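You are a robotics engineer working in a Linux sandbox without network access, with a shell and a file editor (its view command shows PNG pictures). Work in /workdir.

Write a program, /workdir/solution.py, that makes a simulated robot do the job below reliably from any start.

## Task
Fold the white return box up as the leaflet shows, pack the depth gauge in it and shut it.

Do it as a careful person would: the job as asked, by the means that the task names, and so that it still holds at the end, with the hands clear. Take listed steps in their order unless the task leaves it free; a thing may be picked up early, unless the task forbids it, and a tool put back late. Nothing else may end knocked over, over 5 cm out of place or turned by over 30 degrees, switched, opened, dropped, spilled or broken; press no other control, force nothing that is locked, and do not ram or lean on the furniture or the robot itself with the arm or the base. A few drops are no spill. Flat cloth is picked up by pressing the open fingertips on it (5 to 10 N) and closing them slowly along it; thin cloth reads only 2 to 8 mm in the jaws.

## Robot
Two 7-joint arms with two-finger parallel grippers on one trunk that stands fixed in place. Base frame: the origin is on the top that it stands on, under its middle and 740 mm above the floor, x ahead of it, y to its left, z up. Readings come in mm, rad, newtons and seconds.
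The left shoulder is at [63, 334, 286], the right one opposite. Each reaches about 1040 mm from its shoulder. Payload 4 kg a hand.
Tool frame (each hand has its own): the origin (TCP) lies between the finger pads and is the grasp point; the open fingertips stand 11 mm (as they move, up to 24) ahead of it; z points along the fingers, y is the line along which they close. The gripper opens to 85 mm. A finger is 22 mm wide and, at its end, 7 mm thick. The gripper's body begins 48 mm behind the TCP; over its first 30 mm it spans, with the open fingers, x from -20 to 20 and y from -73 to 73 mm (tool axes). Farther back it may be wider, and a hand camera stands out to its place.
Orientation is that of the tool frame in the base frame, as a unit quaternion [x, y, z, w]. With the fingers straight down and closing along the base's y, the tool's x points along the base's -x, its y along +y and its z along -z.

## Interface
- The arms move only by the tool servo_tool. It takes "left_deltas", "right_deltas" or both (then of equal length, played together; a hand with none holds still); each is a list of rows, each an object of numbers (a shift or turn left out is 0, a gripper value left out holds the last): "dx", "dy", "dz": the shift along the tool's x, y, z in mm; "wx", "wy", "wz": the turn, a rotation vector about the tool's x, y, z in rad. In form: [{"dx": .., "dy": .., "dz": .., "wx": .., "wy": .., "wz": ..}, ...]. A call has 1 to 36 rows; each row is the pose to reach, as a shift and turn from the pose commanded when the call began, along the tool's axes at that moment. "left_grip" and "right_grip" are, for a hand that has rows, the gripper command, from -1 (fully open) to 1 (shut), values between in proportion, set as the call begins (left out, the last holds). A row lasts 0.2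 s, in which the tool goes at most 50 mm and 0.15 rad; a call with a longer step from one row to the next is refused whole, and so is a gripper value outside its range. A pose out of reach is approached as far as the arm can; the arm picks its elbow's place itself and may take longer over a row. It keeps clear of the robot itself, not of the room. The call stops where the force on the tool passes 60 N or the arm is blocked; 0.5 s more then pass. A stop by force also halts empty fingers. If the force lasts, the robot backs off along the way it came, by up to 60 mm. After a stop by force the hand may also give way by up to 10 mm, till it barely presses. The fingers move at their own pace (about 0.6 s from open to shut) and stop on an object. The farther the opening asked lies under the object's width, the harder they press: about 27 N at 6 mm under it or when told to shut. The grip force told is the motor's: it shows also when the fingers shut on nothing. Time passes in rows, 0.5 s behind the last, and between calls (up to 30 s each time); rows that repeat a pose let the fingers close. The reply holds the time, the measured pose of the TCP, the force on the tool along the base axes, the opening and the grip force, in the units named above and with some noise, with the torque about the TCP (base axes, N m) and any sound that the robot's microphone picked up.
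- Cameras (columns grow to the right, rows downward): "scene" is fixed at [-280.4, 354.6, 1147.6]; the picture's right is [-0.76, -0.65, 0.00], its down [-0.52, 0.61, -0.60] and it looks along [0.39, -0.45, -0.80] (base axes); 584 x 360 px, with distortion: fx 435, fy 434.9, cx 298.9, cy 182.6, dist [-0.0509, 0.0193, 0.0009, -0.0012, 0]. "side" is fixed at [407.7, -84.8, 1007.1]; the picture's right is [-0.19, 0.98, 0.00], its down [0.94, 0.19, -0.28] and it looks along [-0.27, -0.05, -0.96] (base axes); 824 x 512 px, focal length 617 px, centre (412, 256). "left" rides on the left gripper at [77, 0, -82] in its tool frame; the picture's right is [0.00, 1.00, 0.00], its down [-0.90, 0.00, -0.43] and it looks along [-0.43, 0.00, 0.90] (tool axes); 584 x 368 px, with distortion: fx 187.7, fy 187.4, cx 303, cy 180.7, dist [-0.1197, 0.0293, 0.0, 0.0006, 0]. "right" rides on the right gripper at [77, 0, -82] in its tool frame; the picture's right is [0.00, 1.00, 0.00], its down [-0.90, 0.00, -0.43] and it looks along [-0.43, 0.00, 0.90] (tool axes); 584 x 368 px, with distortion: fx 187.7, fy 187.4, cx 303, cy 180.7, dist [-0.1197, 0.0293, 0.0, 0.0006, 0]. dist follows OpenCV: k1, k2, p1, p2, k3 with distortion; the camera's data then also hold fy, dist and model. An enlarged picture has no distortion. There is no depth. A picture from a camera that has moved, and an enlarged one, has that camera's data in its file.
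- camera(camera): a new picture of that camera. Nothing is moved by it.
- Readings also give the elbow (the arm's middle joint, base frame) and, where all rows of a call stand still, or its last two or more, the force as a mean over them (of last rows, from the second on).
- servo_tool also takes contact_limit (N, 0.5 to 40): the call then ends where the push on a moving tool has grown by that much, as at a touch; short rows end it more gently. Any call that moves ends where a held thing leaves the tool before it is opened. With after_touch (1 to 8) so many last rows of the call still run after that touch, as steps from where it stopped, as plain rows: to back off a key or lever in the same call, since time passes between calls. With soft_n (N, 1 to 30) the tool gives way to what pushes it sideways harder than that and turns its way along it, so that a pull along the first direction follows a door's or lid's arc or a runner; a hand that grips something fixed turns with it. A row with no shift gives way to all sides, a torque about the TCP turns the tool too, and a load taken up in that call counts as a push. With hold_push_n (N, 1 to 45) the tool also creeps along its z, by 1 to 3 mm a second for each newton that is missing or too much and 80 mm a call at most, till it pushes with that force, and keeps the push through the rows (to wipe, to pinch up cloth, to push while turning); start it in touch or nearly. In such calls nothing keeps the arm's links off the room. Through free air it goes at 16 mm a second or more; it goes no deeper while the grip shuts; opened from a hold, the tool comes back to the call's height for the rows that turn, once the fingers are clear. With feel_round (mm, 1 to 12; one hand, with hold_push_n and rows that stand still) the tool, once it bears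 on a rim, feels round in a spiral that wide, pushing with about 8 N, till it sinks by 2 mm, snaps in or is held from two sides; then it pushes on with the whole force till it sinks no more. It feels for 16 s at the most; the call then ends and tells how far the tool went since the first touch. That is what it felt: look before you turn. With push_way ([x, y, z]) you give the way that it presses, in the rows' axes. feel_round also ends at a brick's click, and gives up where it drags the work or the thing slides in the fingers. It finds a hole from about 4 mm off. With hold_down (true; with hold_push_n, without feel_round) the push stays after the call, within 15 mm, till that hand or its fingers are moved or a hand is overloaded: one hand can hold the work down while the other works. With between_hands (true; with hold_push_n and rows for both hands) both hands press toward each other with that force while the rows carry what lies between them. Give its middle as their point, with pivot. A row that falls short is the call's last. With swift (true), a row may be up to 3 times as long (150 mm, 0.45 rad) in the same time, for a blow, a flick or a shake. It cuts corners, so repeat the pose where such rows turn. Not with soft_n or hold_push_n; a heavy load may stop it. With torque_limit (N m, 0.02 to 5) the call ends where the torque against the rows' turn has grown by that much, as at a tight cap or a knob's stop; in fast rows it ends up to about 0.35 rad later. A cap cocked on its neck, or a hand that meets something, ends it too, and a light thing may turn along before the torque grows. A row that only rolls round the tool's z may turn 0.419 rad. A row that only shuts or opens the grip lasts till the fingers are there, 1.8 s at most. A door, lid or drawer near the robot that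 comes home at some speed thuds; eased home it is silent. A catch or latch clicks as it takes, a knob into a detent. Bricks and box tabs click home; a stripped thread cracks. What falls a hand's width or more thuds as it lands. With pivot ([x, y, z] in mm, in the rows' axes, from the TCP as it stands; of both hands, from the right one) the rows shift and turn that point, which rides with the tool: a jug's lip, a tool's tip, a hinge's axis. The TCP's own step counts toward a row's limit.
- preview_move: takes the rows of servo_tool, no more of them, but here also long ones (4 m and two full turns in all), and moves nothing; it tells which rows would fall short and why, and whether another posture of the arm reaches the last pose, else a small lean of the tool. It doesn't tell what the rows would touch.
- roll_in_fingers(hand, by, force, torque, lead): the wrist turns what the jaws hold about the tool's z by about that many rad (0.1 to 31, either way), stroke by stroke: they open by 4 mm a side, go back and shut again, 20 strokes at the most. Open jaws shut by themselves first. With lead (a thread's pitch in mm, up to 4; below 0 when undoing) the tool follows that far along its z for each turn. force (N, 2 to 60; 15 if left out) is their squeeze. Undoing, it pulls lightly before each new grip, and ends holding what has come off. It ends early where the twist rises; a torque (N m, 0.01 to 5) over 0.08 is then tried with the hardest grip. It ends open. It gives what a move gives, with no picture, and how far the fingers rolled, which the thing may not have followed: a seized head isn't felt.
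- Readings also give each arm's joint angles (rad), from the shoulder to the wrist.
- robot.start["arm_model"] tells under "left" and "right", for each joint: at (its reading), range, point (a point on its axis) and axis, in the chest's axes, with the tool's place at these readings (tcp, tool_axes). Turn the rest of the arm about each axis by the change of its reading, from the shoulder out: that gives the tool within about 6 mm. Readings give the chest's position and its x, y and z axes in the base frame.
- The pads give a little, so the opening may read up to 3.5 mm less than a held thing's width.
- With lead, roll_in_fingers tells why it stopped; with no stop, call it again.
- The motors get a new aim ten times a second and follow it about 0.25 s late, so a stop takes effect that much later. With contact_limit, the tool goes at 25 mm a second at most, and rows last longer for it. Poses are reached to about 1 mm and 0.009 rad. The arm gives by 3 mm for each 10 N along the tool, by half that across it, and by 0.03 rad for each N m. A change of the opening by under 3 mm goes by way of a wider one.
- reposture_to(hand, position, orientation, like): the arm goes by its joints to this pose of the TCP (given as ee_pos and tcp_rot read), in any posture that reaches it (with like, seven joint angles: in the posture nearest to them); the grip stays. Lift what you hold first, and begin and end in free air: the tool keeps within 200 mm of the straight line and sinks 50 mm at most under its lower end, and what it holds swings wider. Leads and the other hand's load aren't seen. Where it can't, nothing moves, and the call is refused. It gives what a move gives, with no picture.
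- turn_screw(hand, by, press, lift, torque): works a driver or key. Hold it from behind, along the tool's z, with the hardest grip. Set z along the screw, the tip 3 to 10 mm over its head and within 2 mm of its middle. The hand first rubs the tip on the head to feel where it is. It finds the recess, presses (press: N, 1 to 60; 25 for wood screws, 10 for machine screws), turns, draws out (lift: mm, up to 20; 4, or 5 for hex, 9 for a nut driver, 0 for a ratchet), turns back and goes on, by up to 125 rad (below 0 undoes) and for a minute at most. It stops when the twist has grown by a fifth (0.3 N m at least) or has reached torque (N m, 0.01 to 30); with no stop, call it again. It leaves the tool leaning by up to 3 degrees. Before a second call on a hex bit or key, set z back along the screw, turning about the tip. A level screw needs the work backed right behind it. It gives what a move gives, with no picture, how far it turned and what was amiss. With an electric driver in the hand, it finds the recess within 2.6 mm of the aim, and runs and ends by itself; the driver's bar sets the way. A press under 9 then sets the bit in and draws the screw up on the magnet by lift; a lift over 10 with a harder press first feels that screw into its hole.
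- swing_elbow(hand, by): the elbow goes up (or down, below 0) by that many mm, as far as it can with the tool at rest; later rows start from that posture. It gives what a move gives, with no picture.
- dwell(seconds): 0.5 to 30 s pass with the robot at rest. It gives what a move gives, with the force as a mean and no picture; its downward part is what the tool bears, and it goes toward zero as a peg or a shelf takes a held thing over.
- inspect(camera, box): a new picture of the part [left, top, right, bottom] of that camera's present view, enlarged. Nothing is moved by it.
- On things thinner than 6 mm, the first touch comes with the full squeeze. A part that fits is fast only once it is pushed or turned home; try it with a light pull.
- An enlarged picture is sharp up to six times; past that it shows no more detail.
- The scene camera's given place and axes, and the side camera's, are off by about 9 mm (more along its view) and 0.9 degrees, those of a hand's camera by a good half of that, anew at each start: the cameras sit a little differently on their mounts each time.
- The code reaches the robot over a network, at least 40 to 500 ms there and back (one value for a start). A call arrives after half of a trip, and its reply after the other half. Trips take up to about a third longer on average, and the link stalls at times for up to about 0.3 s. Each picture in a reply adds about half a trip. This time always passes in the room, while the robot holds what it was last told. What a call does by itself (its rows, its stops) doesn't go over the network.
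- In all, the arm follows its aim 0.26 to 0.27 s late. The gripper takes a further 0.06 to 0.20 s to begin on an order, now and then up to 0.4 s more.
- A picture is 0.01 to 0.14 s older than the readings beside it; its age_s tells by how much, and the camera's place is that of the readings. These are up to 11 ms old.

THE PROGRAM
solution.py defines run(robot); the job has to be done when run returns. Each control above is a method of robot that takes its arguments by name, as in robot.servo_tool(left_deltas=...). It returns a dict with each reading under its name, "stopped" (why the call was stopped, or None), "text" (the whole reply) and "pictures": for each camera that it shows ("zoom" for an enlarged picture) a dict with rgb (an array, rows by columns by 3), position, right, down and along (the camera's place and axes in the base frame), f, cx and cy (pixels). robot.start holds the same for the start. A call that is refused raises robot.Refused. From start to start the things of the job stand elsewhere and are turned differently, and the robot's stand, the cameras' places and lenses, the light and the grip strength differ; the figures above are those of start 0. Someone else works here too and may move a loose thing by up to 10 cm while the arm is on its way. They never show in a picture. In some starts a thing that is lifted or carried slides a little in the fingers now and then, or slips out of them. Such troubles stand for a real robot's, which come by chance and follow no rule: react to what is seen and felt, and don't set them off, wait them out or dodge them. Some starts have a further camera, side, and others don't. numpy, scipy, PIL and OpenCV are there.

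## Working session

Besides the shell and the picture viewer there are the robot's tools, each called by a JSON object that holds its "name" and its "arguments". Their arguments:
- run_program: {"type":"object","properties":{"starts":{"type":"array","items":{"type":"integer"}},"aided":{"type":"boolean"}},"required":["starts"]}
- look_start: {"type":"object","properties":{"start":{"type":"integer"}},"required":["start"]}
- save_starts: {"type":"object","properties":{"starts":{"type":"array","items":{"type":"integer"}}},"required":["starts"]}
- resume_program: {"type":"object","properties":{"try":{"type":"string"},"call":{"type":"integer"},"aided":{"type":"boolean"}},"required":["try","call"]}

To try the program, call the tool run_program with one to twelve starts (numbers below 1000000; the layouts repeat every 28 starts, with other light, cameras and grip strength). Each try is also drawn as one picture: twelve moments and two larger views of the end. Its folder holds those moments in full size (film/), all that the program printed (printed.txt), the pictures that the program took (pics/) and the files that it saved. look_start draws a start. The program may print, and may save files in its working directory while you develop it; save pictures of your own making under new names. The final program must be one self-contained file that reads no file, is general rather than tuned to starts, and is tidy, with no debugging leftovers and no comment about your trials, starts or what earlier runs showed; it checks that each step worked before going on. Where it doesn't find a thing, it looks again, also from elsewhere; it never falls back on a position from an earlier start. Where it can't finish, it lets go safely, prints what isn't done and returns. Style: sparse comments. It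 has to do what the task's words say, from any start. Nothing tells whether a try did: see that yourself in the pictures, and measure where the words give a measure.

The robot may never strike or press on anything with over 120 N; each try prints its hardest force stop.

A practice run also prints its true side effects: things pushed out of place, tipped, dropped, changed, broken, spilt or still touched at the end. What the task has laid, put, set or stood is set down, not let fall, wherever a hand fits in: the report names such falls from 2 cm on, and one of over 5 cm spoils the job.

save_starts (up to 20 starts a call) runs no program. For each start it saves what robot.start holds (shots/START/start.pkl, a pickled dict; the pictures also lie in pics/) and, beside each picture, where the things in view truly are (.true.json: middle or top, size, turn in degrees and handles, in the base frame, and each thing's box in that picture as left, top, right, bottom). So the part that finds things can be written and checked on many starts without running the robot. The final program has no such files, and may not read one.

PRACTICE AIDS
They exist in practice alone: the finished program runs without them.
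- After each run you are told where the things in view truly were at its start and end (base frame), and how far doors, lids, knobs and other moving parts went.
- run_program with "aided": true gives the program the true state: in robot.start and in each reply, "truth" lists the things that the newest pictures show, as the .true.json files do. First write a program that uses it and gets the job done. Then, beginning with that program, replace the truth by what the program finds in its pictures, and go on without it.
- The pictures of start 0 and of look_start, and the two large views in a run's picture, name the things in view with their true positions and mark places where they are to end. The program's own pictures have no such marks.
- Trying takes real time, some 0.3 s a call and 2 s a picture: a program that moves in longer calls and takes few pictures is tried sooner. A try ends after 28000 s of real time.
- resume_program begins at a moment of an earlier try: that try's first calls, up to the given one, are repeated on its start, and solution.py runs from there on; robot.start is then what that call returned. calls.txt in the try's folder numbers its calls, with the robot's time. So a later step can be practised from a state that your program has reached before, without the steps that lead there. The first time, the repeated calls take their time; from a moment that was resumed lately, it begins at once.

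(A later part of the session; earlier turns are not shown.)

```bash
cd /workdir && cat src/d_plan.py src/z_debug.py
```

```text
# ---------------------------------------------------------------- planning

HOVER, GRASP_Z, CARRY_Z, OVER_WALL_Z = 215, 22, 34, 71
REST = {h: (vec(410, 220 * k, 390), tool(0)) for h, k in OUTWARD.items()}


def walls(folds):
    """The points of standing walls that a hand can pinch, with the hand's heading."""
    sides = [(84 * sx, 0, 90) for sx, side in SIDES.items() if folds.get(f'{side} side', 0) > 59]
    return [(x, -58, 0) for x in (0, -35, 35) if folds.get('front', 0) > 75] + sides


def handles(folds):
    """Poses that slide the box, by a wall or else by pressing on a panel, and the least radius that they can turn it on."""
    panels = (0, 0, 0, 150), (0, 0, 90, 150), (0, 157, 0, 140), (0, 157, 90, 140), (101, 0, 0, 60), (-101, 0, 0, 60), (0, -126, 90, 80), (0, 229, 90, 60)
    return ([(finger((x, y, 14), heading + k), 0) for x, y, heading in walls(folds) for k in (0, 180)] or
            [(tip_at((x, y, CARD), tool(heading + k), (0, 0, finger_reach(85))), radius) for x, y, heading, radius in panels for k in (0, 180)])


def gauge_pose(place, z, lean):
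    """The hand on the gauge at (x, y, heading), leaning along its length."""
    return vec(*place[:2], z + abs(lean) / 7), rot_z(place[2]) @ tool(0, (lean, 0))


def penalty(room):
    return np.clip(15 - room, 0, None) / 2 + 4 * np.clip(-room, 0, 20)


def nearest(grid, place):
    offset = grid - place
    return np.unravel_index((norm(offset[..., :2]) + 2 * abs(wrap(offset[..., 2]))).argmin(), grid.shape[:3])


def distances(toll, start):
    """What it costs to get from the start to each cell of a grid over x, y and turn."""
    far, strides = np.full(toll.shape, np.inf), norm(ground((0, 0), (1, 1), 1)[:, :, None] + np.outer((-1, 0, 1), (0, 0, 1)))
    far[start] = 0
    for _ in range(max(toll.shape) + 15):
        around = np.pad(np.pad(far, ((0, 0), (0, 0), (1, 1)), 'wrap'), ((1, 1), (1, 1), (0, 0)), 'edge')
        far = np.minimum(far, ndimage.grey_erosion(around, structure=-strides)[1:-1, 1:-1, 1:-1] + toll)
    return far


def course(grid, far, goal):
    cells = [goal]
    while True:
        near = [(i, j, k % far.shape[2]) for i, j, k in np.array(cells[0]) + list(itertools.product((0, -1, 1), repeat=3))
                if 0 <= i < far.shape[0] and 0 <= j < far.shape[1]]
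        at = min(near, key=lambda n: far[n])
        if not 0 < far[at] < far[cells[0]]:
            return np.array([grid[n] for n in cells])
        cells.insert(0, at)


class Stance:
    """One way to do a step: poses in the box frame that the working and the holding hand must reach."""

    def __init__(self, work, hold, way=None):
        self.work, self.hold, self.way = work, hold, way


class Planner:
    """Chooses where the box lies for each step, how it gets there, and how the hands travel."""
    AMPLE = 30

    def __init__(self, arms, card, table):
        self.arms, self.card, self.table, self.tolls = arms, card, table, {}
        self.grid = np.stack(np.meshgrid(np.arange(80., 661, 20), np.arange(-560., 561, 20), np.arange(0., 360, 10),
                                         indexing='ij'), -1)

    def room(self, h, pose):
        centres, radii = self.arms.balls(h, *pose)
        return np.minimum(self.arms.ease(h, *pose, centres, radii), (self.table.clearance(centres[..., :12, :]) - radii[:12]).min(-1))

    def work_room(self, h, pose):
        """The room, or less where the hand has fallen short before."""
        hand = self.arms.balls(h, *pose)[0][..., :9, :2]
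        return np.min([self.room(h, pose)] + [norm(hand - spot).max(-1) - 25 for spot in self.arms.barred[h]], 0)

    def box_room(self, places, folds):
        borne = place_points(places, vec((70, -50, 0), (-70, -50, 0), (50, 90, 0), (-50, 90, 0)))
        room = np.minimum(self.table.inside(borne).min(-1), self.AMPLE)
        live = room > -20
        points = place_points(places[live], self.card.outline(vec(0, 0, 0), folds))
        feet = norm(points[..., None, :2] - self.arms.feet).min(-1) - FOOT - 3
        feet = np.where(points[..., 2] > 2 * CARD, feet, np.maximum(feet + 15, 15 + feet / 10))
        room[live] = np.minimum(room[live], np.minimum(feet, self.table.clearance(points) - 5).min(-1))
        return room

    def step_room(self, places, step, least=-40):
        """The best margin that the step has at each place, and the index of the choice that gives it."""
        base = np.minimum(self.box_room(places, step.before), self.box_room(places, step.after))
        base = np.minimum(np.minimum(base, step.margin(places)), self.table.inside(place_points(places, step.borne)).min(-1))
        if step.sequel:
            base = np.minimum(base, self.step_room(places, step.sequel, least)[0])
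        best, choice = np.full(len(places), float(least)), np.zeros(len(places), int)
        for index, (h, stance) in enumerate(step.choices):
            room, g = base - 0.3 * index, OTHER[h]
            if step.force:
                room = np.minimum(room, self.table.inside(place_pose(places, stance.hold[0])[0]) - 36)
            tests = [{g: p} for p in stance.hold] + [{h: p} for p in stance.work]
            tests += [{k: above(p[0], HOVER)} for k, p in ((h, stance.work), (g, stance.hold)) if p]
            tests += [{h: a, g: b} for a, b in zip(stance.work, stance.hold + stance.hold[-1:] * len(stance.work))]
            tests += [{h: above(stance.work[0], HOVER), g: above(b, z)} for b in stance.hold[:1] for z in (0, HOVER)]
            tests += [{h: raised(stance.work[-1], 180), g: raised(b, 180)} for b in stance.hold[-1:]]
            for test in tests:
                live = room > best
                poses = {k: place_pose(places[live], p) for k, p in test.items()}
                margin = self.arms.apart(poses, skip=8) if len(poses) == 2 else self.work_room(*poses.popitem())
                room[live] = np.minimum(room[live], margin)
            choice[room > best] = index
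            best = np.maximum(best, room)
        return best, choice

    def handle_room(self, h, places, handle, radius):
        pose = place_pose(places, handle)
        room = np.minimum(self.work_room(h, pose), self.room(h, place_pose(places, above(handle, HOVER))) + 5)
        return np.minimum(room, self.table.inside(pose[0]) - 55) if radius else room

    def toll(self, folds):
        """How awkward it is to slide the box through each place of the grid."""
        key = (*(folds.get(n, 0) > 30 for n in ('left front ear', 'flap', 'back')), *walls(folds))
        if key not in self.tolls:
            room = self.box_room(self.grid, folds)
            places, reach = self.grid[room > -20], np.full(np.sum(room > -20), -60.)
            for (handle, radius), h in itertools.product(handles(folds), HANDS):
                live = reach < 15
                reach[live] = np.maximum(reach[live], self.handle_room(h, places[live], handle, radius))
            room[room > -20] = np.minimum(room[room > -20], reach)
            self.tolls[key] = penalty(room)
        return self.tolls[key]

    def goal(self, place, steps):
        """The grid's index of a place that suits the first step, and as many of the next as may be."""
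        toll = self.toll(steps[0].before)
        far = distances(toll, nearest(self.grid, place))
        cells = np.random.default_rng(0).permutation(np.flatnonzero(toll < 7))
        for count in (4000, 30000):
            cells_tried = cells[:count]
            places = self.grid.reshape(-1, 3)[cells_tried]
            room = self.step_room(places, steps[0], -15)[0]
            if np.sum(room > 18) >= 10:
                break
        worth = 3 * np.minimum(room, 18) + 0.3 * room - 0.4 * far.flat[cells_tried]
        for step in steps[1:]:
            live = room > 8
            room[live] = np.minimum(room[live], self.step_room(places[live], step, 8)[0])
            worth += 8 * np.clip((room - 8) / 12, 0, 1)
        return np.unravel_index(cells_tried[worth.argmax()], far.shape)

    def box_course(self, place, folds, goal):
        return course(self.grid, distances(self.toll(folds), nearest(self.grid, place)), goal)

    def hop(self, place, folds, places):
        """The longest straight slide along the places that one hand can make: hand, handle and line."""
        options = []
        for k, goal in enumerate(places):
            change = vec(*(goal - place)[:2], wrap(goal[2] - place[2]))
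            line = place + np.linspace(0, 1, 16)[:, None] * change
            if k and (norm(change[:2]) > 230 or abs(change[2]) > 130):
                break
            loss = min(self.box_room(np.r_[[place], places[:k + 1]], folds).min(), 10) - self.box_room(line, folds).min()
            for (handle, radius), h in itertools.product(handles(folds), HANDS):
                room = self.handle_room(h, line, handle, radius).min()
                slip = radius * np.radians(abs(change[2])) - norm(np.diff(place_pose(line, handle)[0], axis=0)).sum()
                options.append((k + 2 * min(room, 5) + min(room, 40) / 50 - 2 * max(0, loss - 4) - max(0, slip) / 4, h, handle, line))
        return max(options, key=lambda o: o[0])[1:]

    def grasps(self, h, gauge, rim):
        """The ways to take the gauge, as (room, flip, lean)."""
        for flip, lean in itertools.product((0, 180), (0, 15, -15, 30, -30)):
            poses = stacked([gauge_pose(gauge + (0, 0, flip), z, lean) for z in (GRASP_Z, HOVER)])
            yield min(self.work_room(h, poses).min(), self.off_card(h, poses, rim)), flip, lean

    def off_card(self, h, poses, rim):
        centres, radii = self.arms.balls(h, *poses)
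        return (norm(centres[:, 1:7, None] - rim) - radii[1:7, None]).min()

    def takers(self, gauge, rim):
        room = {h: max(self.grasps(h, gauge, rim))[0] for h in HANDS}
        return [h for h in HANDS if room[h] >= min(10, max(room.values()))]

    def carry(self, gauge, rim, ends):
        """A low way for the gauge to the best of the ends (x, y, heading): the hand, its lean, and (x, y, heading, z) along it."""
        spots, options = ground((250, 0), (500, 800), 20, CARRY_Z)[:, :, None], []
        gap = lambda points, others: norm(points[..., None, :2] - others[:, :2]).min(-1, initial=1e3)
        free = np.minimum(gap(spots, rim[rim[:, 2] > 47]) - 100, gap(spots, self.arms.feet) - FOOT - 60)
        near_wall = lambda points: gap(points, rim[rim[:, 2] > 8]) < 80
        risk = 4 * (self.table.inside(spots) < 25) + near_wall(spots)
        for h in HANDS:
            S, grasps = self.arms.shoulder[h], list(self.grasps(h, gauge, rim))
            far = distances(risk + penalty(np.minimum(free, self.room(h, (spots, rot_z(bearing(spots - S)) @ tool(0))))), nearest(spots, gauge))
            for rank, end in enumerate(ends):
                cell = nearest(spots, end)
                track = np.r_[[gauge], course(spots, far, cell)[:-1], [end]]
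                heights = np.where(near_wall(track), OVER_WALL_Z, CARRY_Z)
                for room, flip, lean in sorted(grasps, key=lambda g: abs(g[2]) / 4 - min(g[0], 25))[:5]:
                    headings = vec(gauge[2] + flip, end[2])
                    rolls = wrap(headings - bearing(track[[0, -1]] - S))
                    track[:, 2] = bearing(track - S) + np.interp(range(len(track)), (0, max(1, len(track) - 6)), rolls)
                    poses = stacked([gauge_pose(p, z, lean) for p, z in zip(track, heights)] + [gauge_pose(end, HOVER, lean)])
                    room = min(25, room, self.work_room(h, poses).min(), self.off_card(h, poses, rim) + 10)
                    cost = far[cell] / 6 + abs(rolls[1] - rolls[0]) / 60 + rank / 10 + abs(lean) / 5
                    options.append((room + min(room, 0) - cost, h, lean, np.c_[track, heights]))
        return max(options, key=lambda o: o[0])[1:]

    def parking(self, gauge, places):
        """Places for the gauge well away from these places of the box."""
        spots = ground((250, 0), (350, 700), 50, GRASP_Z).reshape(-1, 3)
        room = np.min([norm(spots[:, None, :2] - places[:, :2]).min(1) - 330, self.table.inside(spots) - 50,
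                       self.table.clearance(spots) - 110, norm(spots[:, None, :2] - self.arms.feet).min(1) - FOOT - 110], 0)
        reach = np.max([self.room(h, (spots, rot_z(bearing(spots - S)) @ tool(0))) for h, S in self.arms.shoulder.items()], 0)
        room = np.minimum(np.minimum(room, 3 * reach), 40)
        spots = sorted(spots[room > room.max() - 20], key=lambda spot: norm(spot[:2] - gauge[:2]))
        return [vec(*spot[:2], heading) for spot in spots[::1 + len(spots) // 12] for heading in (-90, 0, 90)]

    def aside(self, h, others):
        """A pose for the hand, clear of the other hand's poses."""
        S, options = self.arms.shoulder[h], []
        for r, a, z in itertools.product((320, 420), range(-105, 106, 15), (HOVER + 30, 360)):
            pose = vec(*(S[:2] + r * vec(*cs(a))), z), tool(a)
            room = min(2 * self.room(h, pose), self.arms.apart({h: (pose[0][None], pose[1][None]), OTHER[h]: others}).min(), 70)
            options.append((room - 0.03 * norm(pose[0] - self.arms.aim[h][0]), pose))
        return max(options, key=lambda o: o[0])[1]

    def route(self, h, start, goal, height):
        start = above(start, height)
        arcs = [[start, *self.arms.swing(h, start, above(goal, height), 14, bulge), goal] for bulge in (0, 60, -60, 120)]
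        return max(arcs, key=lambda arc: min(self.room(h, stacked(arc[2:-2])).min(), 10))

    def rate(self, plan, height, then):
        """For goals to be reached one after another: the cost, how much the arms would overlap on the way, and the moves."""
        now, legs, cost, overlap = dict(self.arms.aim), [], len(plan) + height / 100, 0
        for leg in plan:
            legs.append({h: self.route(h, now[h], goal, height) for h, goal in leg.items()})
            poses = {h: stacked(legs[-1].get(h, [now[h]])) for h in HANDS}
            gaps = self.arms.apart(poses)
            overlap = max(overlap, min(0, gaps[0], gaps[-1]) - gaps.min())
            for room in (gaps - 10, *(self.room(h, poses[h]) for h in leg)):
                toll = penalty(room)
                cost += toll.max() - max(toll[0], toll[-1] * (leg is plan[-1])) + toll.mean() / len(plan)
            now.update(leg)
        for h, later in then.items():
            cost += 2 * penalty(self.arms.apart({h: stacked(later), OTHER[h]: now[OTHER[h]]}).min() - 20)
        return cost, overlap, legs

    def routes(self, goals, then):
        """Moves that bring the hands to their goals; then holds poses that one of them takes afterwards."""
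        in_turn = lambda poses: [[{h: poses[h]} for h in order] for order in itertools.permutations(poses, 2)]
        plans, options = [[goals]] + in_turn(goals), []
        for h, g in ((h, OTHER[h]) for h in goals):
            swept = stacked(self.route(h, self.arms.aim[h], goals[h], HOVER) + then.get(h, []))
            plans.append([{g: self.aside(g, swept)}, {h: goals[h]}] + [{g: goals[g]} for _ in {g} & set(goals)])
        for retreat in [[]] + in_turn(REST):
            options += [self.rate(retreat + plan, height, then) for plan in plans for height in (HOVER, 280, 345)]
            cost, overlap, legs = min(options, key=lambda o: o[0])
            if cost < 25:
                break
        if overlap > 15:
            raise Setback("the arms are in each other's way")
        return legs


# ---- development only
import time, pickle, traceback
np.set_printoptions(precision=1, suppress=True, linewidth=220)
NAMES = {'front wall': 'front', 'wall top': 'top', 'inner wall': 'inner', 'back wall': 'back', 'lid flap': 'flap', 'left lid wing': 'left wing', 'right lid wing': 'right wing'}
TRUTH, LOG, COUNT, MOVES, CALL0 = {}, [], [0], [], 0
short = lambda n: ''.join(w[0] for w in n.split()) if ' ' in n else n[:3]
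STEPS = leaflet()
I = lambda v: ','.join('%.0f' % x for x in v)
def _wrap(cls, name):
    def deco(f):
        old = getattr(cls, name); setattr(cls, name, lambda self, *a, **k: f(old, self, *a, **k))
    return deco
@_wrap(Arms, 'note')
def _(old, self, r):
    t = r.get('truth')
    for x in (t['things'] if isinstance(t, dict) else t or []):
        n = x['name'].replace('white return box', '').strip(); TRUTH[NAMES.get(n, n)] = dict(x, t=self.state['time'])
    MOVES.append(dict({k: v for k, v in r.items() if k not in ('pictures', 'truth', 'text')}, by=[f.name for f in traceback.extract_stack()[:-1] if f.name not in ('_', '<lambda>', 'move', 'go', 'go_both')][-4:]))
    if r.get('heard'): print('   heard', r['heard'])
    if r.get('stopped') and not ('left the tool' in r['stopped'] and MOVES[-1]['by'][-1] != 'bear') and 'set_down' not in MOVES[-1]['by']: print('   stop', r['stopped'][11:90].split('; the comm')[0], *[I(vec(*r[h + '_contact_force'])) for h in HANDS], *MOVES[-1]['by'][-2:])
    if 'out of reach' in r.get('text', ''): print('   REACH', [l[:260] for l in r['text'].split('\n') if 'out of reach' in l])
    return old(self, r)
@_wrap(Eyes, 'look')
def _(old, self, h):
    v = old(self, h); COUNT[0] += 1; v.index = COUNT[0]; return v
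def true_state():
    if '' not in TRUTH: return None, {}
    return vec(*TRUTH['']['centre'][:2], TRUTH['']['yaw']), {k: v['now'] for k, v in TRUTH.items() if 'now' in v}
@_wrap(Job, 'sight')
def _(old, self, usual, finished, half, turns):
    before = self.place.copy(), dict(self.folds); near = half < 100
    ok = old(self, usual, finished, half, turns); tp, tf = true_state(); views = self.views
    LOG.append(dict(views=[(v.index, v.hand) for v in views], before=before, usual=usual, finished=finished, half=half, turns=turns, near=near, ok=ok, place=self.place, folds=dict(self.folds), truth=(tp, tf), gauge=TRUTH.get('depth gauge'),
                    mount=dict(self.eyes.mount), certainty=self.eyes.certainty, brown=dict(self.eyes.brown), time=self.arms.state['time'], poses={h: self.arms.pose(h) for h in HANDS}, gaps={h: self.arms.gap(h) for h in HANDS}))
    pickle.dump(LOG, open('log.pkl', 'wb')); pickle.dump(MOVES, open('moves.pkl', 'wb'))
    if tp is None:
        if usual or not ok: print('  L%d' % (len(LOG) - 1), '' if ok else 'FAILED', *['%s %.0f' % (short(n), self.angle(n)) for n in usual if usual[n] > 0])
        return ok
    e = wrap(self.place - tp); bad = ['%s %.0f/%.0f' % (short(n), self.angle(n), a) for n, a in tf.items() if abs(self.angle(n) - a) > 19 or usual.get(n, 0) > 0]
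    if usual or not ok or abs(e).max() > 3.2 or bad: print('  L%d%s' % (len(LOG) - 1, 'n' * near), '' if ok else 'FAILED', e if abs(e).max() > 1.5 else '', *bad, 'tilt %d' % TRUTH['']['tilt'] if TRUTH['']['tilt'] else '')
    if CHEAT:
        self.folds.update({n: a for n, a in tf.items() if abs(self.angle(n) - a) > 6})
        if abs(e).max() > 2.5: self.place = tp
        return True
    return ok
@_wrap(Job, 'arrange')
def _(old, self, steps):
    h, st = old(self, steps); r, k = self.planner.step_room(self.place[None], steps[0])
    print('%d %s t%.0f %s %s%d r%.0f' % (len(STEPS) - len(steps), steps[0].name.upper().replace('CREASE OF THE ', ''), self.arms.state['time'], I(self.place), h[0], k[0], r[0])); return h, st
@_wrap(Job, 'slide')
def _(old, self, course):
    a = self.place; old(self, course); SLID.append(1); print('  >', I(self.place), 'off', I(wrap(self.place - HOP[0][-1])) if norm(wrap(self.place - HOP[0][-1])) > 6 else '')
    if len(SLID) > 32: raise GiveUp('dev abort')
SLID, HOP = [], [0]
@_wrap(Planner, 'hop')
def _(old, self, *a):
    r = old(self, *a); HOP[0] = r[2]; return r
@_wrap(Job, 'carry_gauge')
def _(old, self, e, **k):
    a = self.gauge; old(self, e, **k); print('  gauge', I(a), '->', I(self.gauge))
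@_wrap(Job, 'calibrate')
def _(old, self):
    old(self)
    if not self.calibrated: print('  not calibrated')
@_wrap(Job, 'prepare')
def _(old, self, steps):
    TRIES.append(steps[0].name)
    if TRIES.count(steps[0].name) > 5 or len(TRIES) - len(set(TRIES)) > 10 or self.arms.state['time'] > 2400: raise GiveUp('dev abort')
    return old(self, steps)
TRIES = []
@_wrap(Arms, 'lift_elbow')
def _(old, self, h):
    d = lambda: norm(self.balls(h, *self.pose(h))[0][12] - self.state[h + '_elbow'])
    a, t = d(), self.state['time']; old(self, h)
    if d() > 80: print('   elbow', h[0], '%.0f -> %.0f %.1fs' % (a, d(), self.state['time'] - t))
    ELB.append((a, d(), self.state['time'] - t))
ELB = []
@_wrap(Job, 'do')
def _(old, self, steps):
    pickle.dump(dict(LOG[-1] if LOG else {}, table=self.planner.table.__dict__, gauge_place=self.gauge, call=CALL0 + len(MOVES), place=self.place, folds=self.folds, start={k: self.robot.start[k] for k in ('arm_model', 'chest position')}), open('state_%02d.pkl' % (len(STEPS) - len(steps)), 'wb'))
    old(self, steps)
_run = run
def run(robot):
    t = time.time()
    try: _run(robot)
    except Exception: print(traceback.format_exc()[-900:])
    pickle.dump(MOVES, open('moves.pkl', 'wb'))
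    e = np.array([x for x in ELB if x[2] > 0] or [(0, 0, 0)]); print('real %.0f cpu %.0f elbows %d' % (time.time() - t, time.process_time(), len(e)), e.mean(0))
CHEAT = True
```

```bash
cd /workdir && cat src/e_steps.py
```

```text
# ---------------------------------------------------------------- the steps

class Step:
    """leaves: {hinge: (usual, least)}, the angles at which the step leaves the hinges that it bends."""
    force = 32
    opening = 0
    sequel = None  # a step that has to follow without the box being moved
    movable = True

    def __init__(self, name, leaves, stances, borne=()):
        self.name, self.leaves = name, leaves
        self.usual = {hinge: usual for hinge, (usual, _) in leaves.items()}
        self.choices = list(itertools.product(HANDS, stances))
        self.borne = vec(*[(x, y, 0) for x, y in ((0, 0), *borne)])
        self.before = self.after = {}

    def adapt(self, job):
        pass

    def margin(self, places):
        return np.inf

    def done(self, job):
        return all(job.angle(hinge) >= least for hinge, (_, least) in self.leaves.items())


def holds(point, heading, lean, sways=(0, 15, -15)):
    """Poses that press on the point, leaning away toward heading and swaying to its left."""
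    c, s = cs(heading)
    return [[finger(point, heading, (lean * c - k * s, lean * s + k * c))] for k in sways]


class Fold(Step):
    """A closed finger prises a panel up by its free edge and bends it past upright, as card springs back."""

    def __init__(self, name, leaves, hinge, heading, length, bend, holders, borne=(), gap=6, lift=28):
        self.hinge, self.heading = vec(*hinge), heading
        self.length, self.bend, self.start, self.lift = length, bend, length + gap, lift
        self.felt = False
        work = [self.pose(self.start, 0), self.bent(bend)]
        super().__init__(name, leaves, [Stance(work, hold) for hold in holders], borne)

    def pose(self, out, z):
        return finger((*(self.hinge + vec(*cs(self.heading)) * (out + 11)), z), self.heading)

    def lead(self, angle):
        return 0

    def bent(self, angle):
        (c, s), L, lap, z = cs(angle), self.length, 0.19 * self.length, 0.5 + self.lead(angle)
        if angle <= 90:
            return self.pose(L * c - 5 * min(1, 2 - angle / 45), z + L * s - lap)
        return self.pose((L - lap) * c + 1.5 * s - 1.5, z + (L - lap) * s - 1.5 * c)

    def prise(self, job, h):
        """Push against the edge and rise, so that friction takes the edge along; an edge that is up gives way."""
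        L = self.length
        push = lambda: job.push(h)[:2] @ cs(self.heading)
        for preload in (16, 19, 22):
            out = L - 5
            job.go(h, [self.pose(self.start, -.3), self.pose(out, -.3)], step=3, hold=2)
            for _ in range(3):
                if push() < preload - 2:
                    out -= (preload - push()) * 0.5
                    job.go(h, [self.pose(out, -.3)], step=3, hold=2)
            if push() < 7:
                return
            job.go(h, [self.pose(out - L * (1 - cs(t)[0]), L * cs(t)[1] + self.lead(t) / 2) for t in range(0, self.lift + 1, 4)], hold=3)
            lifted = push() > 4
            job.go(h, [self.pose(self.start, L * cs(self.lift)[1] - 3), self.pose(self.start, .5)], step=8)
            if lifted:
                return
        raise Setback('the edge did not come up')

    def act(self, job, h, way):
        job.lower(h, self.pose(self.start, 6))
        self.prise(job, h)
        arc = [self.bent(t) for t in np.linspace(11, self.bend, self.bend // 7)]
        job.go(h, [self.pose(self.start, .5), self.pose(self.length + 1, .5)] + arc, step=5, hold=6)
        self.felt = norm(job.push(h)) > 1.6
        job.go(h, arc[:5:-2] + [self.pose(self.start, self.length / 2)], step=10)
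        if not self.felt:
            raise Setback('the finger lost the edge')

    def done(self, job):
        return self.felt and super().done(job)


class CreaseTop(Fold):
    """Of the two close creases the nearer one gives, if the finger rises a little ahead of the edge."""

    def __init__(self, holders):
        super().__init__('crease of the top', {'top': (75, 48)}, (0, -TOP_Y), -90, INNER_END - TOP_Y, 148, holders,
                         [(-40, -100), (40, -100)], lift=44)

    def lead(self, angle):
        return np.interp(angle, (15, 40, 70, 100), (0, 9, 9, 0))


class Ears(Step):
    """A finger sweeps both ears of one side round, well past square."""

    def __init__(self, sx):
        self.sx, self.ears = sx, {sy: f'{SIDES[sx]} {end} ear' for sy, end in ((-1, 'front'), (1, 'back'))}
        work = [self.pose(sy, turn, z) for turn, z in ((-50, 7), (40, 7), (140, 7), (55, 60)) for sy in self.ears]
        super().__init__(f'{SIDES[sx]} ears', {ear: (82, 75) for ear in self.ears.values()},
                         [Stance(work, hold) for hold in holds((-45 * sx, 0, CARD), 90 + 90 * sx, 26)])

    def pose(self, sy, turn, z=7, off=14.3):
        c, s = cs(turn)
        return finger((self.sx * (82 - 32 * s + off * c), sy * (EAR_Y + 32 * c + off * s), z), 90 - 90 * self.sx)

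    def act(self, job, h, way):
        for sy, ear in self.ears.items():
            if job.angle(ear) < self.leaves[ear][1]:
                job.lower(h, self.pose(sy, -50, off=17))
                job.go(h, [self.pose(sy, t) for t in np.linspace(-40, 152, 14)], hold=8)
                job.go(h, [self.pose(sy, t) for t in np.linspace(137, 55, 6)] + [self.pose(sy, 55, 60)])


class RollIn(Step):
    """The outer finger stands the front wall up; the inner one rolls the top over and pinches the tabs home."""
    opening = 85

    def __init__(self, holders):
        super().__init__('inner wall', {'front': (89, 80), 'top': (82, 0), 'inner': (96, 0)}, [
            Stance([self.pose(way, -100, 25, 85, 30), self.pose(way, -63, 36, 60, 42), self.low(way, 11, 18)], hold, way)
            for way in (0, 180) for hold in holders])
        self.shut = False

    def pose(self, heading, y, z, opening, lean):
        c, s = cs(lean)
        return tip_at((0, y + c * opening / 2, z + s * opening / 2), tool(heading, (0, -lean)), (0, 0, finger_reach(opening)))

    def low(self, heading, z, opening):
        """Leaning inward, a pinch lifts the tabs over the floor instead of wedging them into it."""
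        return self.pose(heading, -63 - 0.14 * (41 - z), z, opening, -8)

    def act(self, job, h, way):
        pose = lambda *where: self.pose(way, *where)
        job.lower(h, pose(-100, 22, 85, 30))
        job.go(h, [pose(-85, 26, 85, 30), pose(-65, 35, 85, 30), pose(-65, 35, 85, 44)], step=6, hold=2)
        for opening in (70, 56, 44, 34):
            job.go(h, [pose(-65, 35, opening, 44)], opening, hold=1)
        job.go(h, [pose(-65, 35, 34, 15), pose(-65, 34, 34, 0), self.low(way, 31, 34)], step=3, turn=.06, hold=2)
        job.go(h, [self.low(way, 10, 31)], 31, step=3, hold=2)
        job.arms.heard = ''
        for x in (0, -35, 35):
            along = lambda p: (p[0] + vec(x, 0, 0), p[1])
            if x:
                job.go(h, [along(pose(-74, 14, 60, -4))], step=10, hold=1)
                job.go(h, [along(self.low(way, 10, 31))], 31, hold=3)
            job.go(h, [along(self.low(way, 11, 18))], 0, hold=6)
            job.go(h, [along(pose(-63, 12, 12, 6))], turn=.04, hold=3)
            job.go(h, [along(pose(-64, 7, 11, -3))], step=2, turn=.04, hold=3)
            self.shut = job.arms.gap(h) < 15
            job.go(h, [along(pose(-74, 14, 60, -4))], 60, hold=3)
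            if job.arms.heard.count('click') != 1:
                break
        job.go(h, [pose(-74, 50, 60, 0), pose(-100, 80, 60, 10)], step=12)

    def done(self, job):
        """Only the locked tabs keep the front wall upright, and with it the sides and their ears."""
        locked = self.shut and super().done(job)
        if locked:
            job.folds.update(self.usual, **{f'{side} {part}': 89 for side in HANDS for part in ('side', 'front ear')})
        return locked


def lid_point(x, along, inside, back, lid):
    """A point that rides on the lid: so far along it from its hinge, and so far to its inner side."""
    (c, s), (cb, sb) = cs(back + lid), cs(back)
    return vec(x, HALF_Y + BACK * cb + along * c - inside * s, CARD / 2 + BACK * sb + along * s + inside * c)


def behind_lid(x, back, lid, opening=0, gap=0):
    """The fingers against the lid's far edge while it leans back, and on its face once it leans forward."""
    face, edge = (lid_point(x, a, -1.5, back, lid) for a in (84, 114))
    return tip_at((x, max(face[1], edge[1]) + gap, min(face[2], edge[2] - 23.5)), tool(90), (-11, 0, finger_reach(opening)))


class LiftLid(Step):
    """The lid is lifted by a wing, which bends the back wall's hinge."""
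    force = 25
    opening = 40

    def __init__(self):
        super().__init__('lid off the table', {'back': (24, 13), 'lid': (0, -90)}, [
            Stance([self.pose(sx, 0), self.pose(sx, 60)], hold, sx) for sx in SIDES for hold in holds((0, -15, CARD), -90, 24, (-15 * sx, 0))],
            [(0, 130)])

    def pose(self, sx, angle):
        return finger(lid_point(sx * 78, 49, 10.5, angle, 0), 90, (0, 35 - angle))

    def act(self, job, h, sx):
        job.lower(h, self.pose(sx, 0))
        job.go(h, [self.pose(sx, 0)], 0, hold=3)
        job.go(h, [self.pose(sx, t) for t in range(5, 61, 5)], hold=8)
        job.go(h, [self.pose(sx, t) for t in range(55, 29, -5)], hold=1)
        job.go(h, [self.pose(sx, 30)], 40, hold=2)


class RaiseBack(Step):
    """A finger pushes the lid from behind till the back wall stands and the lid tips forward."""
    force = 13

    def __init__(self):
        work = [behind_lid(0, 20, 5, gap=15), behind_lid(0, 50, 30), behind_lid(0, 90, 46)]
        super().__init__('back wall', {'back': (47, 36), 'lid': (22, -10)},
                         [Stance(work, hold) for hold in holds((0, -66, 41), -90, 33, (0, 20, -20))], [(0, -97)])

    def act(self, job, h, way):
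        start = job.angle('back'), job.angle('lid')
        job.lower(h, behind_lid(0, *start, gap=15))
        job.go(h, [behind_lid(0, *a) for a in np.linspace(start, (80, 15), 14)], step=10)
        job.go(h, [behind_lid(0, 90, t) for t in (15, 25, 35, 46)], step=6, hold=6)
        job.go(h, [behind_lid(0, *a) for a in np.linspace((90, 35), (45, 22), 5)] + [behind_lid(0, 40, 20, gap=10)], step=12)


class Pack(Step):
    """The gauge is carried low to the box, over the wall, and set down on its floor."""
    force = 0

    def __init__(self):
        super().__init__('depth gauge', {}, [Stance([gauge_pose((0, -5, way), GRASP_Z, 0)], []) for way in (0, 180)])
        self.either, self.gauge = self.choices, None

    def adapt(self, job):
        takers = job.planner.takers(job.gauge, job.rim())
        self.choices, self.gauge = [choice for choice in self.either if choice[0] in takers], job.gauge

    def margin(self, places):
        """The box faces the gauge, which then need not go round the lid."""
        return 54 - abs(wrap(bearing(self.gauge - places) - places[:, 2] + 90)) / 2

    def act(self, job, h, way):
        job.carry_gauge([vec(*place_points(job.place, vec((0, -5, 0)))[0, :2], job.place[2] + turn) for turn in (0, 180)], boxed=True)

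    def done(self, job):
        if not job.spot_gauge(job.views, 180):
            job.seek_gauge()
        corners = place_points(job.gauge, GAUGE / 2 * [(a, b, 0) for a in (-1, 1) for b in (-1, 1)])
        job.packed = all((abs(box_pose(job.place, (p, np.eye(3)))[0][:2] - (0, 8)) < (76, 56)).all() for p in corners)
        return job.packed


class TuckWings(Step):
    """One hand holds the lid half shut; then both hands press the wings in and lower it between the walls."""
    force = 13
    opening = 85
    half = 37

    def __init__(self):
        stances = [Stance([behind_lid(58 * sx, 45, 25, 85, 10), self.block(sx, self.half, 21, 102), self.block(sx, 58, 21, 74), self.block(sx, 68, -3, 86)],
                          [finger((-55 * sx, -58, 47), 90 + 90 * sx, (-25 * sx, -12)), self.prod(sx, self.half, 108), self.prod(sx, 58, 74),
                           self.prod(sx, 58, 115)], sx)
                   for sx in SIDES]
        super().__init__('wings', {'back': (89, 72), 'lid': (52, 38), 'left wing': (85, 0), 'right wing': (85, 0)}, stances,
                         [(-70, -105), (70, -105)])

    def block(self, sx, lid, depth, x):
        """Open fingers, one on the lid's back and one that deep beside its edge at x."""
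        low = lid_point(sx * x, 80, depth - 1.5, 88, lid)
        high = lid_point(sx * (x - np.sqrt(85 ** 2 - depth ** 2)), 80, -1.5, 88, lid)
        y = unit(low - high) * sx
        z = unit(y * y[2] - vec(0, 0, 1))
        return tip_at((low + high) / 2, np.stack([np.cross(y, z), y, z], 1), (-11, 0, finger_reach(85)))

    def prod(self, sx, lid, x):
        """Shut fingers beside the other wing."""
        return tip_at(lid_point(-sx * x, 80, 20, 88, lid), tool(90 + 90 * sx, (-20 * sx, 0)), (-11, 0, 24))

    def act(self, job, h, sx):
        g, half, start = OTHER[h], self.half, (job.angle('back'), job.angle('lid'))

        def both(lids, x):
            job.go_both({h: [self.block(sx, lid, 21, x) for lid in lids], g: [self.prod(sx, lid, x) for lid in lids]}, step=3, hold=2)

        job.lower(h, behind_lid(58 * sx, *start, 85, 15))
        job.go(h, [behind_lid(58 * sx, *a, 85) for a in np.linspace(start, (76, 28), 8)], step=10)
        job.go(h, [self.block(sx, half - 8, 0, 102), self.block(sx, half, 0, 102), self.block(sx, half, 21, 102)], step=6, hold=2)
        # A light touch on each wing keeps the box from creeping once it is no longer held down.
        job.go(h, [self.block(sx, half, 21, 88)], step=3, hold=2)
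        p, R = job.local(g)
        job.go(g, [(p + (0, 0, 12), R)], step=4)
        job.go(g, [(p + (-55 * sx, 0, 18), R), self.prod(sx, half, 108)], step=12, hold=1)
        job.go(g, [self.prod(sx, half, 88)], step=4, hold=1)
        both([half], 74)
        for lids in ((43, 48), (53, 58)):
            both(lids, 74)
            if job.push(h)[2] + job.push(g)[2] > 14:
                raise Setback('a wing stands on the wall')
        both([58], 86)
        job.go(g, [self.prod(sx, 58, 100), raised(self.prod(sx, 58, 115), 10)], step=8)
        job.go(h, [self.block(sx, lid, -3, 86) for lid in (58, 64, 68)], step=4, hold=2)
        job.go(h, [self.block(sx, 50, -8, 86)], step=4, hold=1)

    def done(self, job):
        """A wing left outside the wall would stand at its crease's own angle."""
        seen = lambda wing, angle: job.eyes.support(job.views, job.place, {**job.folds, wing: angle}, [wing])
        tucked = super().done(job) and all(seen(f'{side} wing', 60) < seen(f'{side} wing', 85) + 3 for side in HANDS)
        if tucked:
            job.folds.update({f'{side} {part}': 86 for side in HANDS for part in ('wing', 'back ear')})
        return tucked


class TuckFlap(Step):
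    """One finger bends the flap in and stands on the front wall to guide it; the other presses the lid home."""
    force = 0

    def __init__(self):
        stances = []
        for sway in (0, 15, -15):
            R = tool(-90, (sway, -20))
            stances.append(Stance([self.on_lid(87, tilt) for tilt in (40, 12, -4)],
                                  [self.on_flap(R, 87, 23, 70, 14), self.guide(R, -47, 46), self.guide(R, -85, 70)], R))
        super().__init__('flap and lid', {'back': (90, 83), 'lid': (91, 78), 'flap': (88, 0)}, stances)
        self.presses = 0

    def on_lid(self, back, tilt):
        return tip_at(lid_point(0, 58, -1.5, back, 180 - back - tilt), tool(90, (0, 30)), (11, 0, 24))

    def guide(self, R, y, z):
        return tip_at((0, y, z), R, (-11, 0, 24))

    def on_flap(self, R, back, tilt, bend, gap=0):
        """The finger's corner on the flap's outer face, and above the wall, with the lid at that tilt from level."""
        hinge, (c, s) = lid_point(0, FLAP_Y - LID_Y, 0, back, 180 - back - tilt), cs(bend - tilt)
        return self.guide(R, *(hinge + min(23, (hinge[2] - 51) / s) * vec(0, -c, -s) + (1.5 + gap) * vec(0, -s, c))[1:])

    def tilt(self, job):
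        return 180 - job.angle('back') - job.angle('lid')

    def tuck(self, job, h, R):
        g, back, bend, tilt = OTHER[h], job.angle('back'), min(job.angle('flap'), 70), min(self.tilt(job), 23)
        job.go(h, [self.on_lid(back, t) for t in (tilt + 7, tilt)], step=4, hold=2)
        job.lower(g, self.on_flap(R, back, tilt, bend, 14))
        job.folds['lid'] = 180 - back - tilt
        job.glance()
        job.go(g, [self.on_flap(R, job.angle('back'), tilt, b) for b in np.linspace(bend, 95, 4)] + [self.guide(R, -47, 53)], step=3, hold=2)
        job.go(g, [self.guide(R, -47, 43)], step=3, hold=2)
        job.go(h, [self.on_lid(88, t) for t in np.linspace(tilt, 9.5, 4)], step=2, hold=3)
        job.go(g, [self.guide(R, -47, 50), self.guide(R, -62, 53), self.guide(R, -85, 70)], step=6, hold=2)

    def act(self, job, h, R):
        job.lower(h, self.on_lid(job.angle('back'), self.tilt(job) + 10))
        if self.tilt(job) > 9:
            self.tuck(job, h, R)
        job.go(h, [self.on_lid(89, 7)], step=2, hold=2)
        if job.push(h)[2] > 9:
            raise Setback('the flap stands on the wall')
        job.go(h, [self.on_lid(91, 0)], step=2, hold=3)
        job.go(h, [self.on_lid(91, -5)], step=2, hold=10)
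        gave = job.push(h)[2] < 16
        job.go(h, [self.on_lid(91, 10)], step=3)
        if not gave:
            raise Setback('something is in the way of the lid')
        self.presses += 1

    def done(self, job):
        return super().done(job) and self.tilt(job) < (-90, 4, 9)[min(self.presses, 2)]


def chain(steps, folds):
    for step in steps:
        step.before = folds
        step.after = folds = {**folds, **step.usual}


def leaflet():
    """The steps in their order; the top, wings and flap are creased while they still lie flat."""
    front_holds = holds((0, 42, CARD), 90, 24)
    steps = [Fold(f'{side} side', {f'{side} side': (82, -90), f'{side} front ear': (-28, -90), f'{side} back ear': (-28, -90)},
                  (sx * HALF_X, 0), 90 - 90 * sx, WALL, 166, holds((-45 * sx, 0, CARD), 90 + 90 * sx, 24)) for sx, side in SIDES.items()]
    steps += [Ears(-1), Ears(1),
              CreaseTop(front_holds),
              Fold('front wall', {'front': (43, -90), 'top': (69, -90)}, (0, -HALF_Y), -90, WALL + 1.5, 85, front_holds, gap=24),
              RollIn(holds((0, 42, CARD), 90, 28))]
    steps += [Fold(f'crease of the {side} wing', {f'{side} wing': (58, -90)}, (sx * WING_X, 150), 90 - 90 * sx, WING, 118,
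                   holds((-42 * sx, 150, CARD), 90 + 90 * sx, 20), [(-60, 190), (60, 190), (-60, 110), (60, 110)])
              for sx, side in SIDES.items()]
    steps += [Fold('crease of the flap', {'flap': (69, -90)}, (0, FLAP_Y), 90, 31, 130, holds((0, 128, CARD), -90, 30),
                   [(-40, 205), (40, 205)]),
              LiftLid(), RaiseBack(), Pack(), TuckWings(), TuckFlap()]
    steps[-2].sequel, steps[-1].movable = steps[-1], False
    chain(steps, {})
    return steps
```

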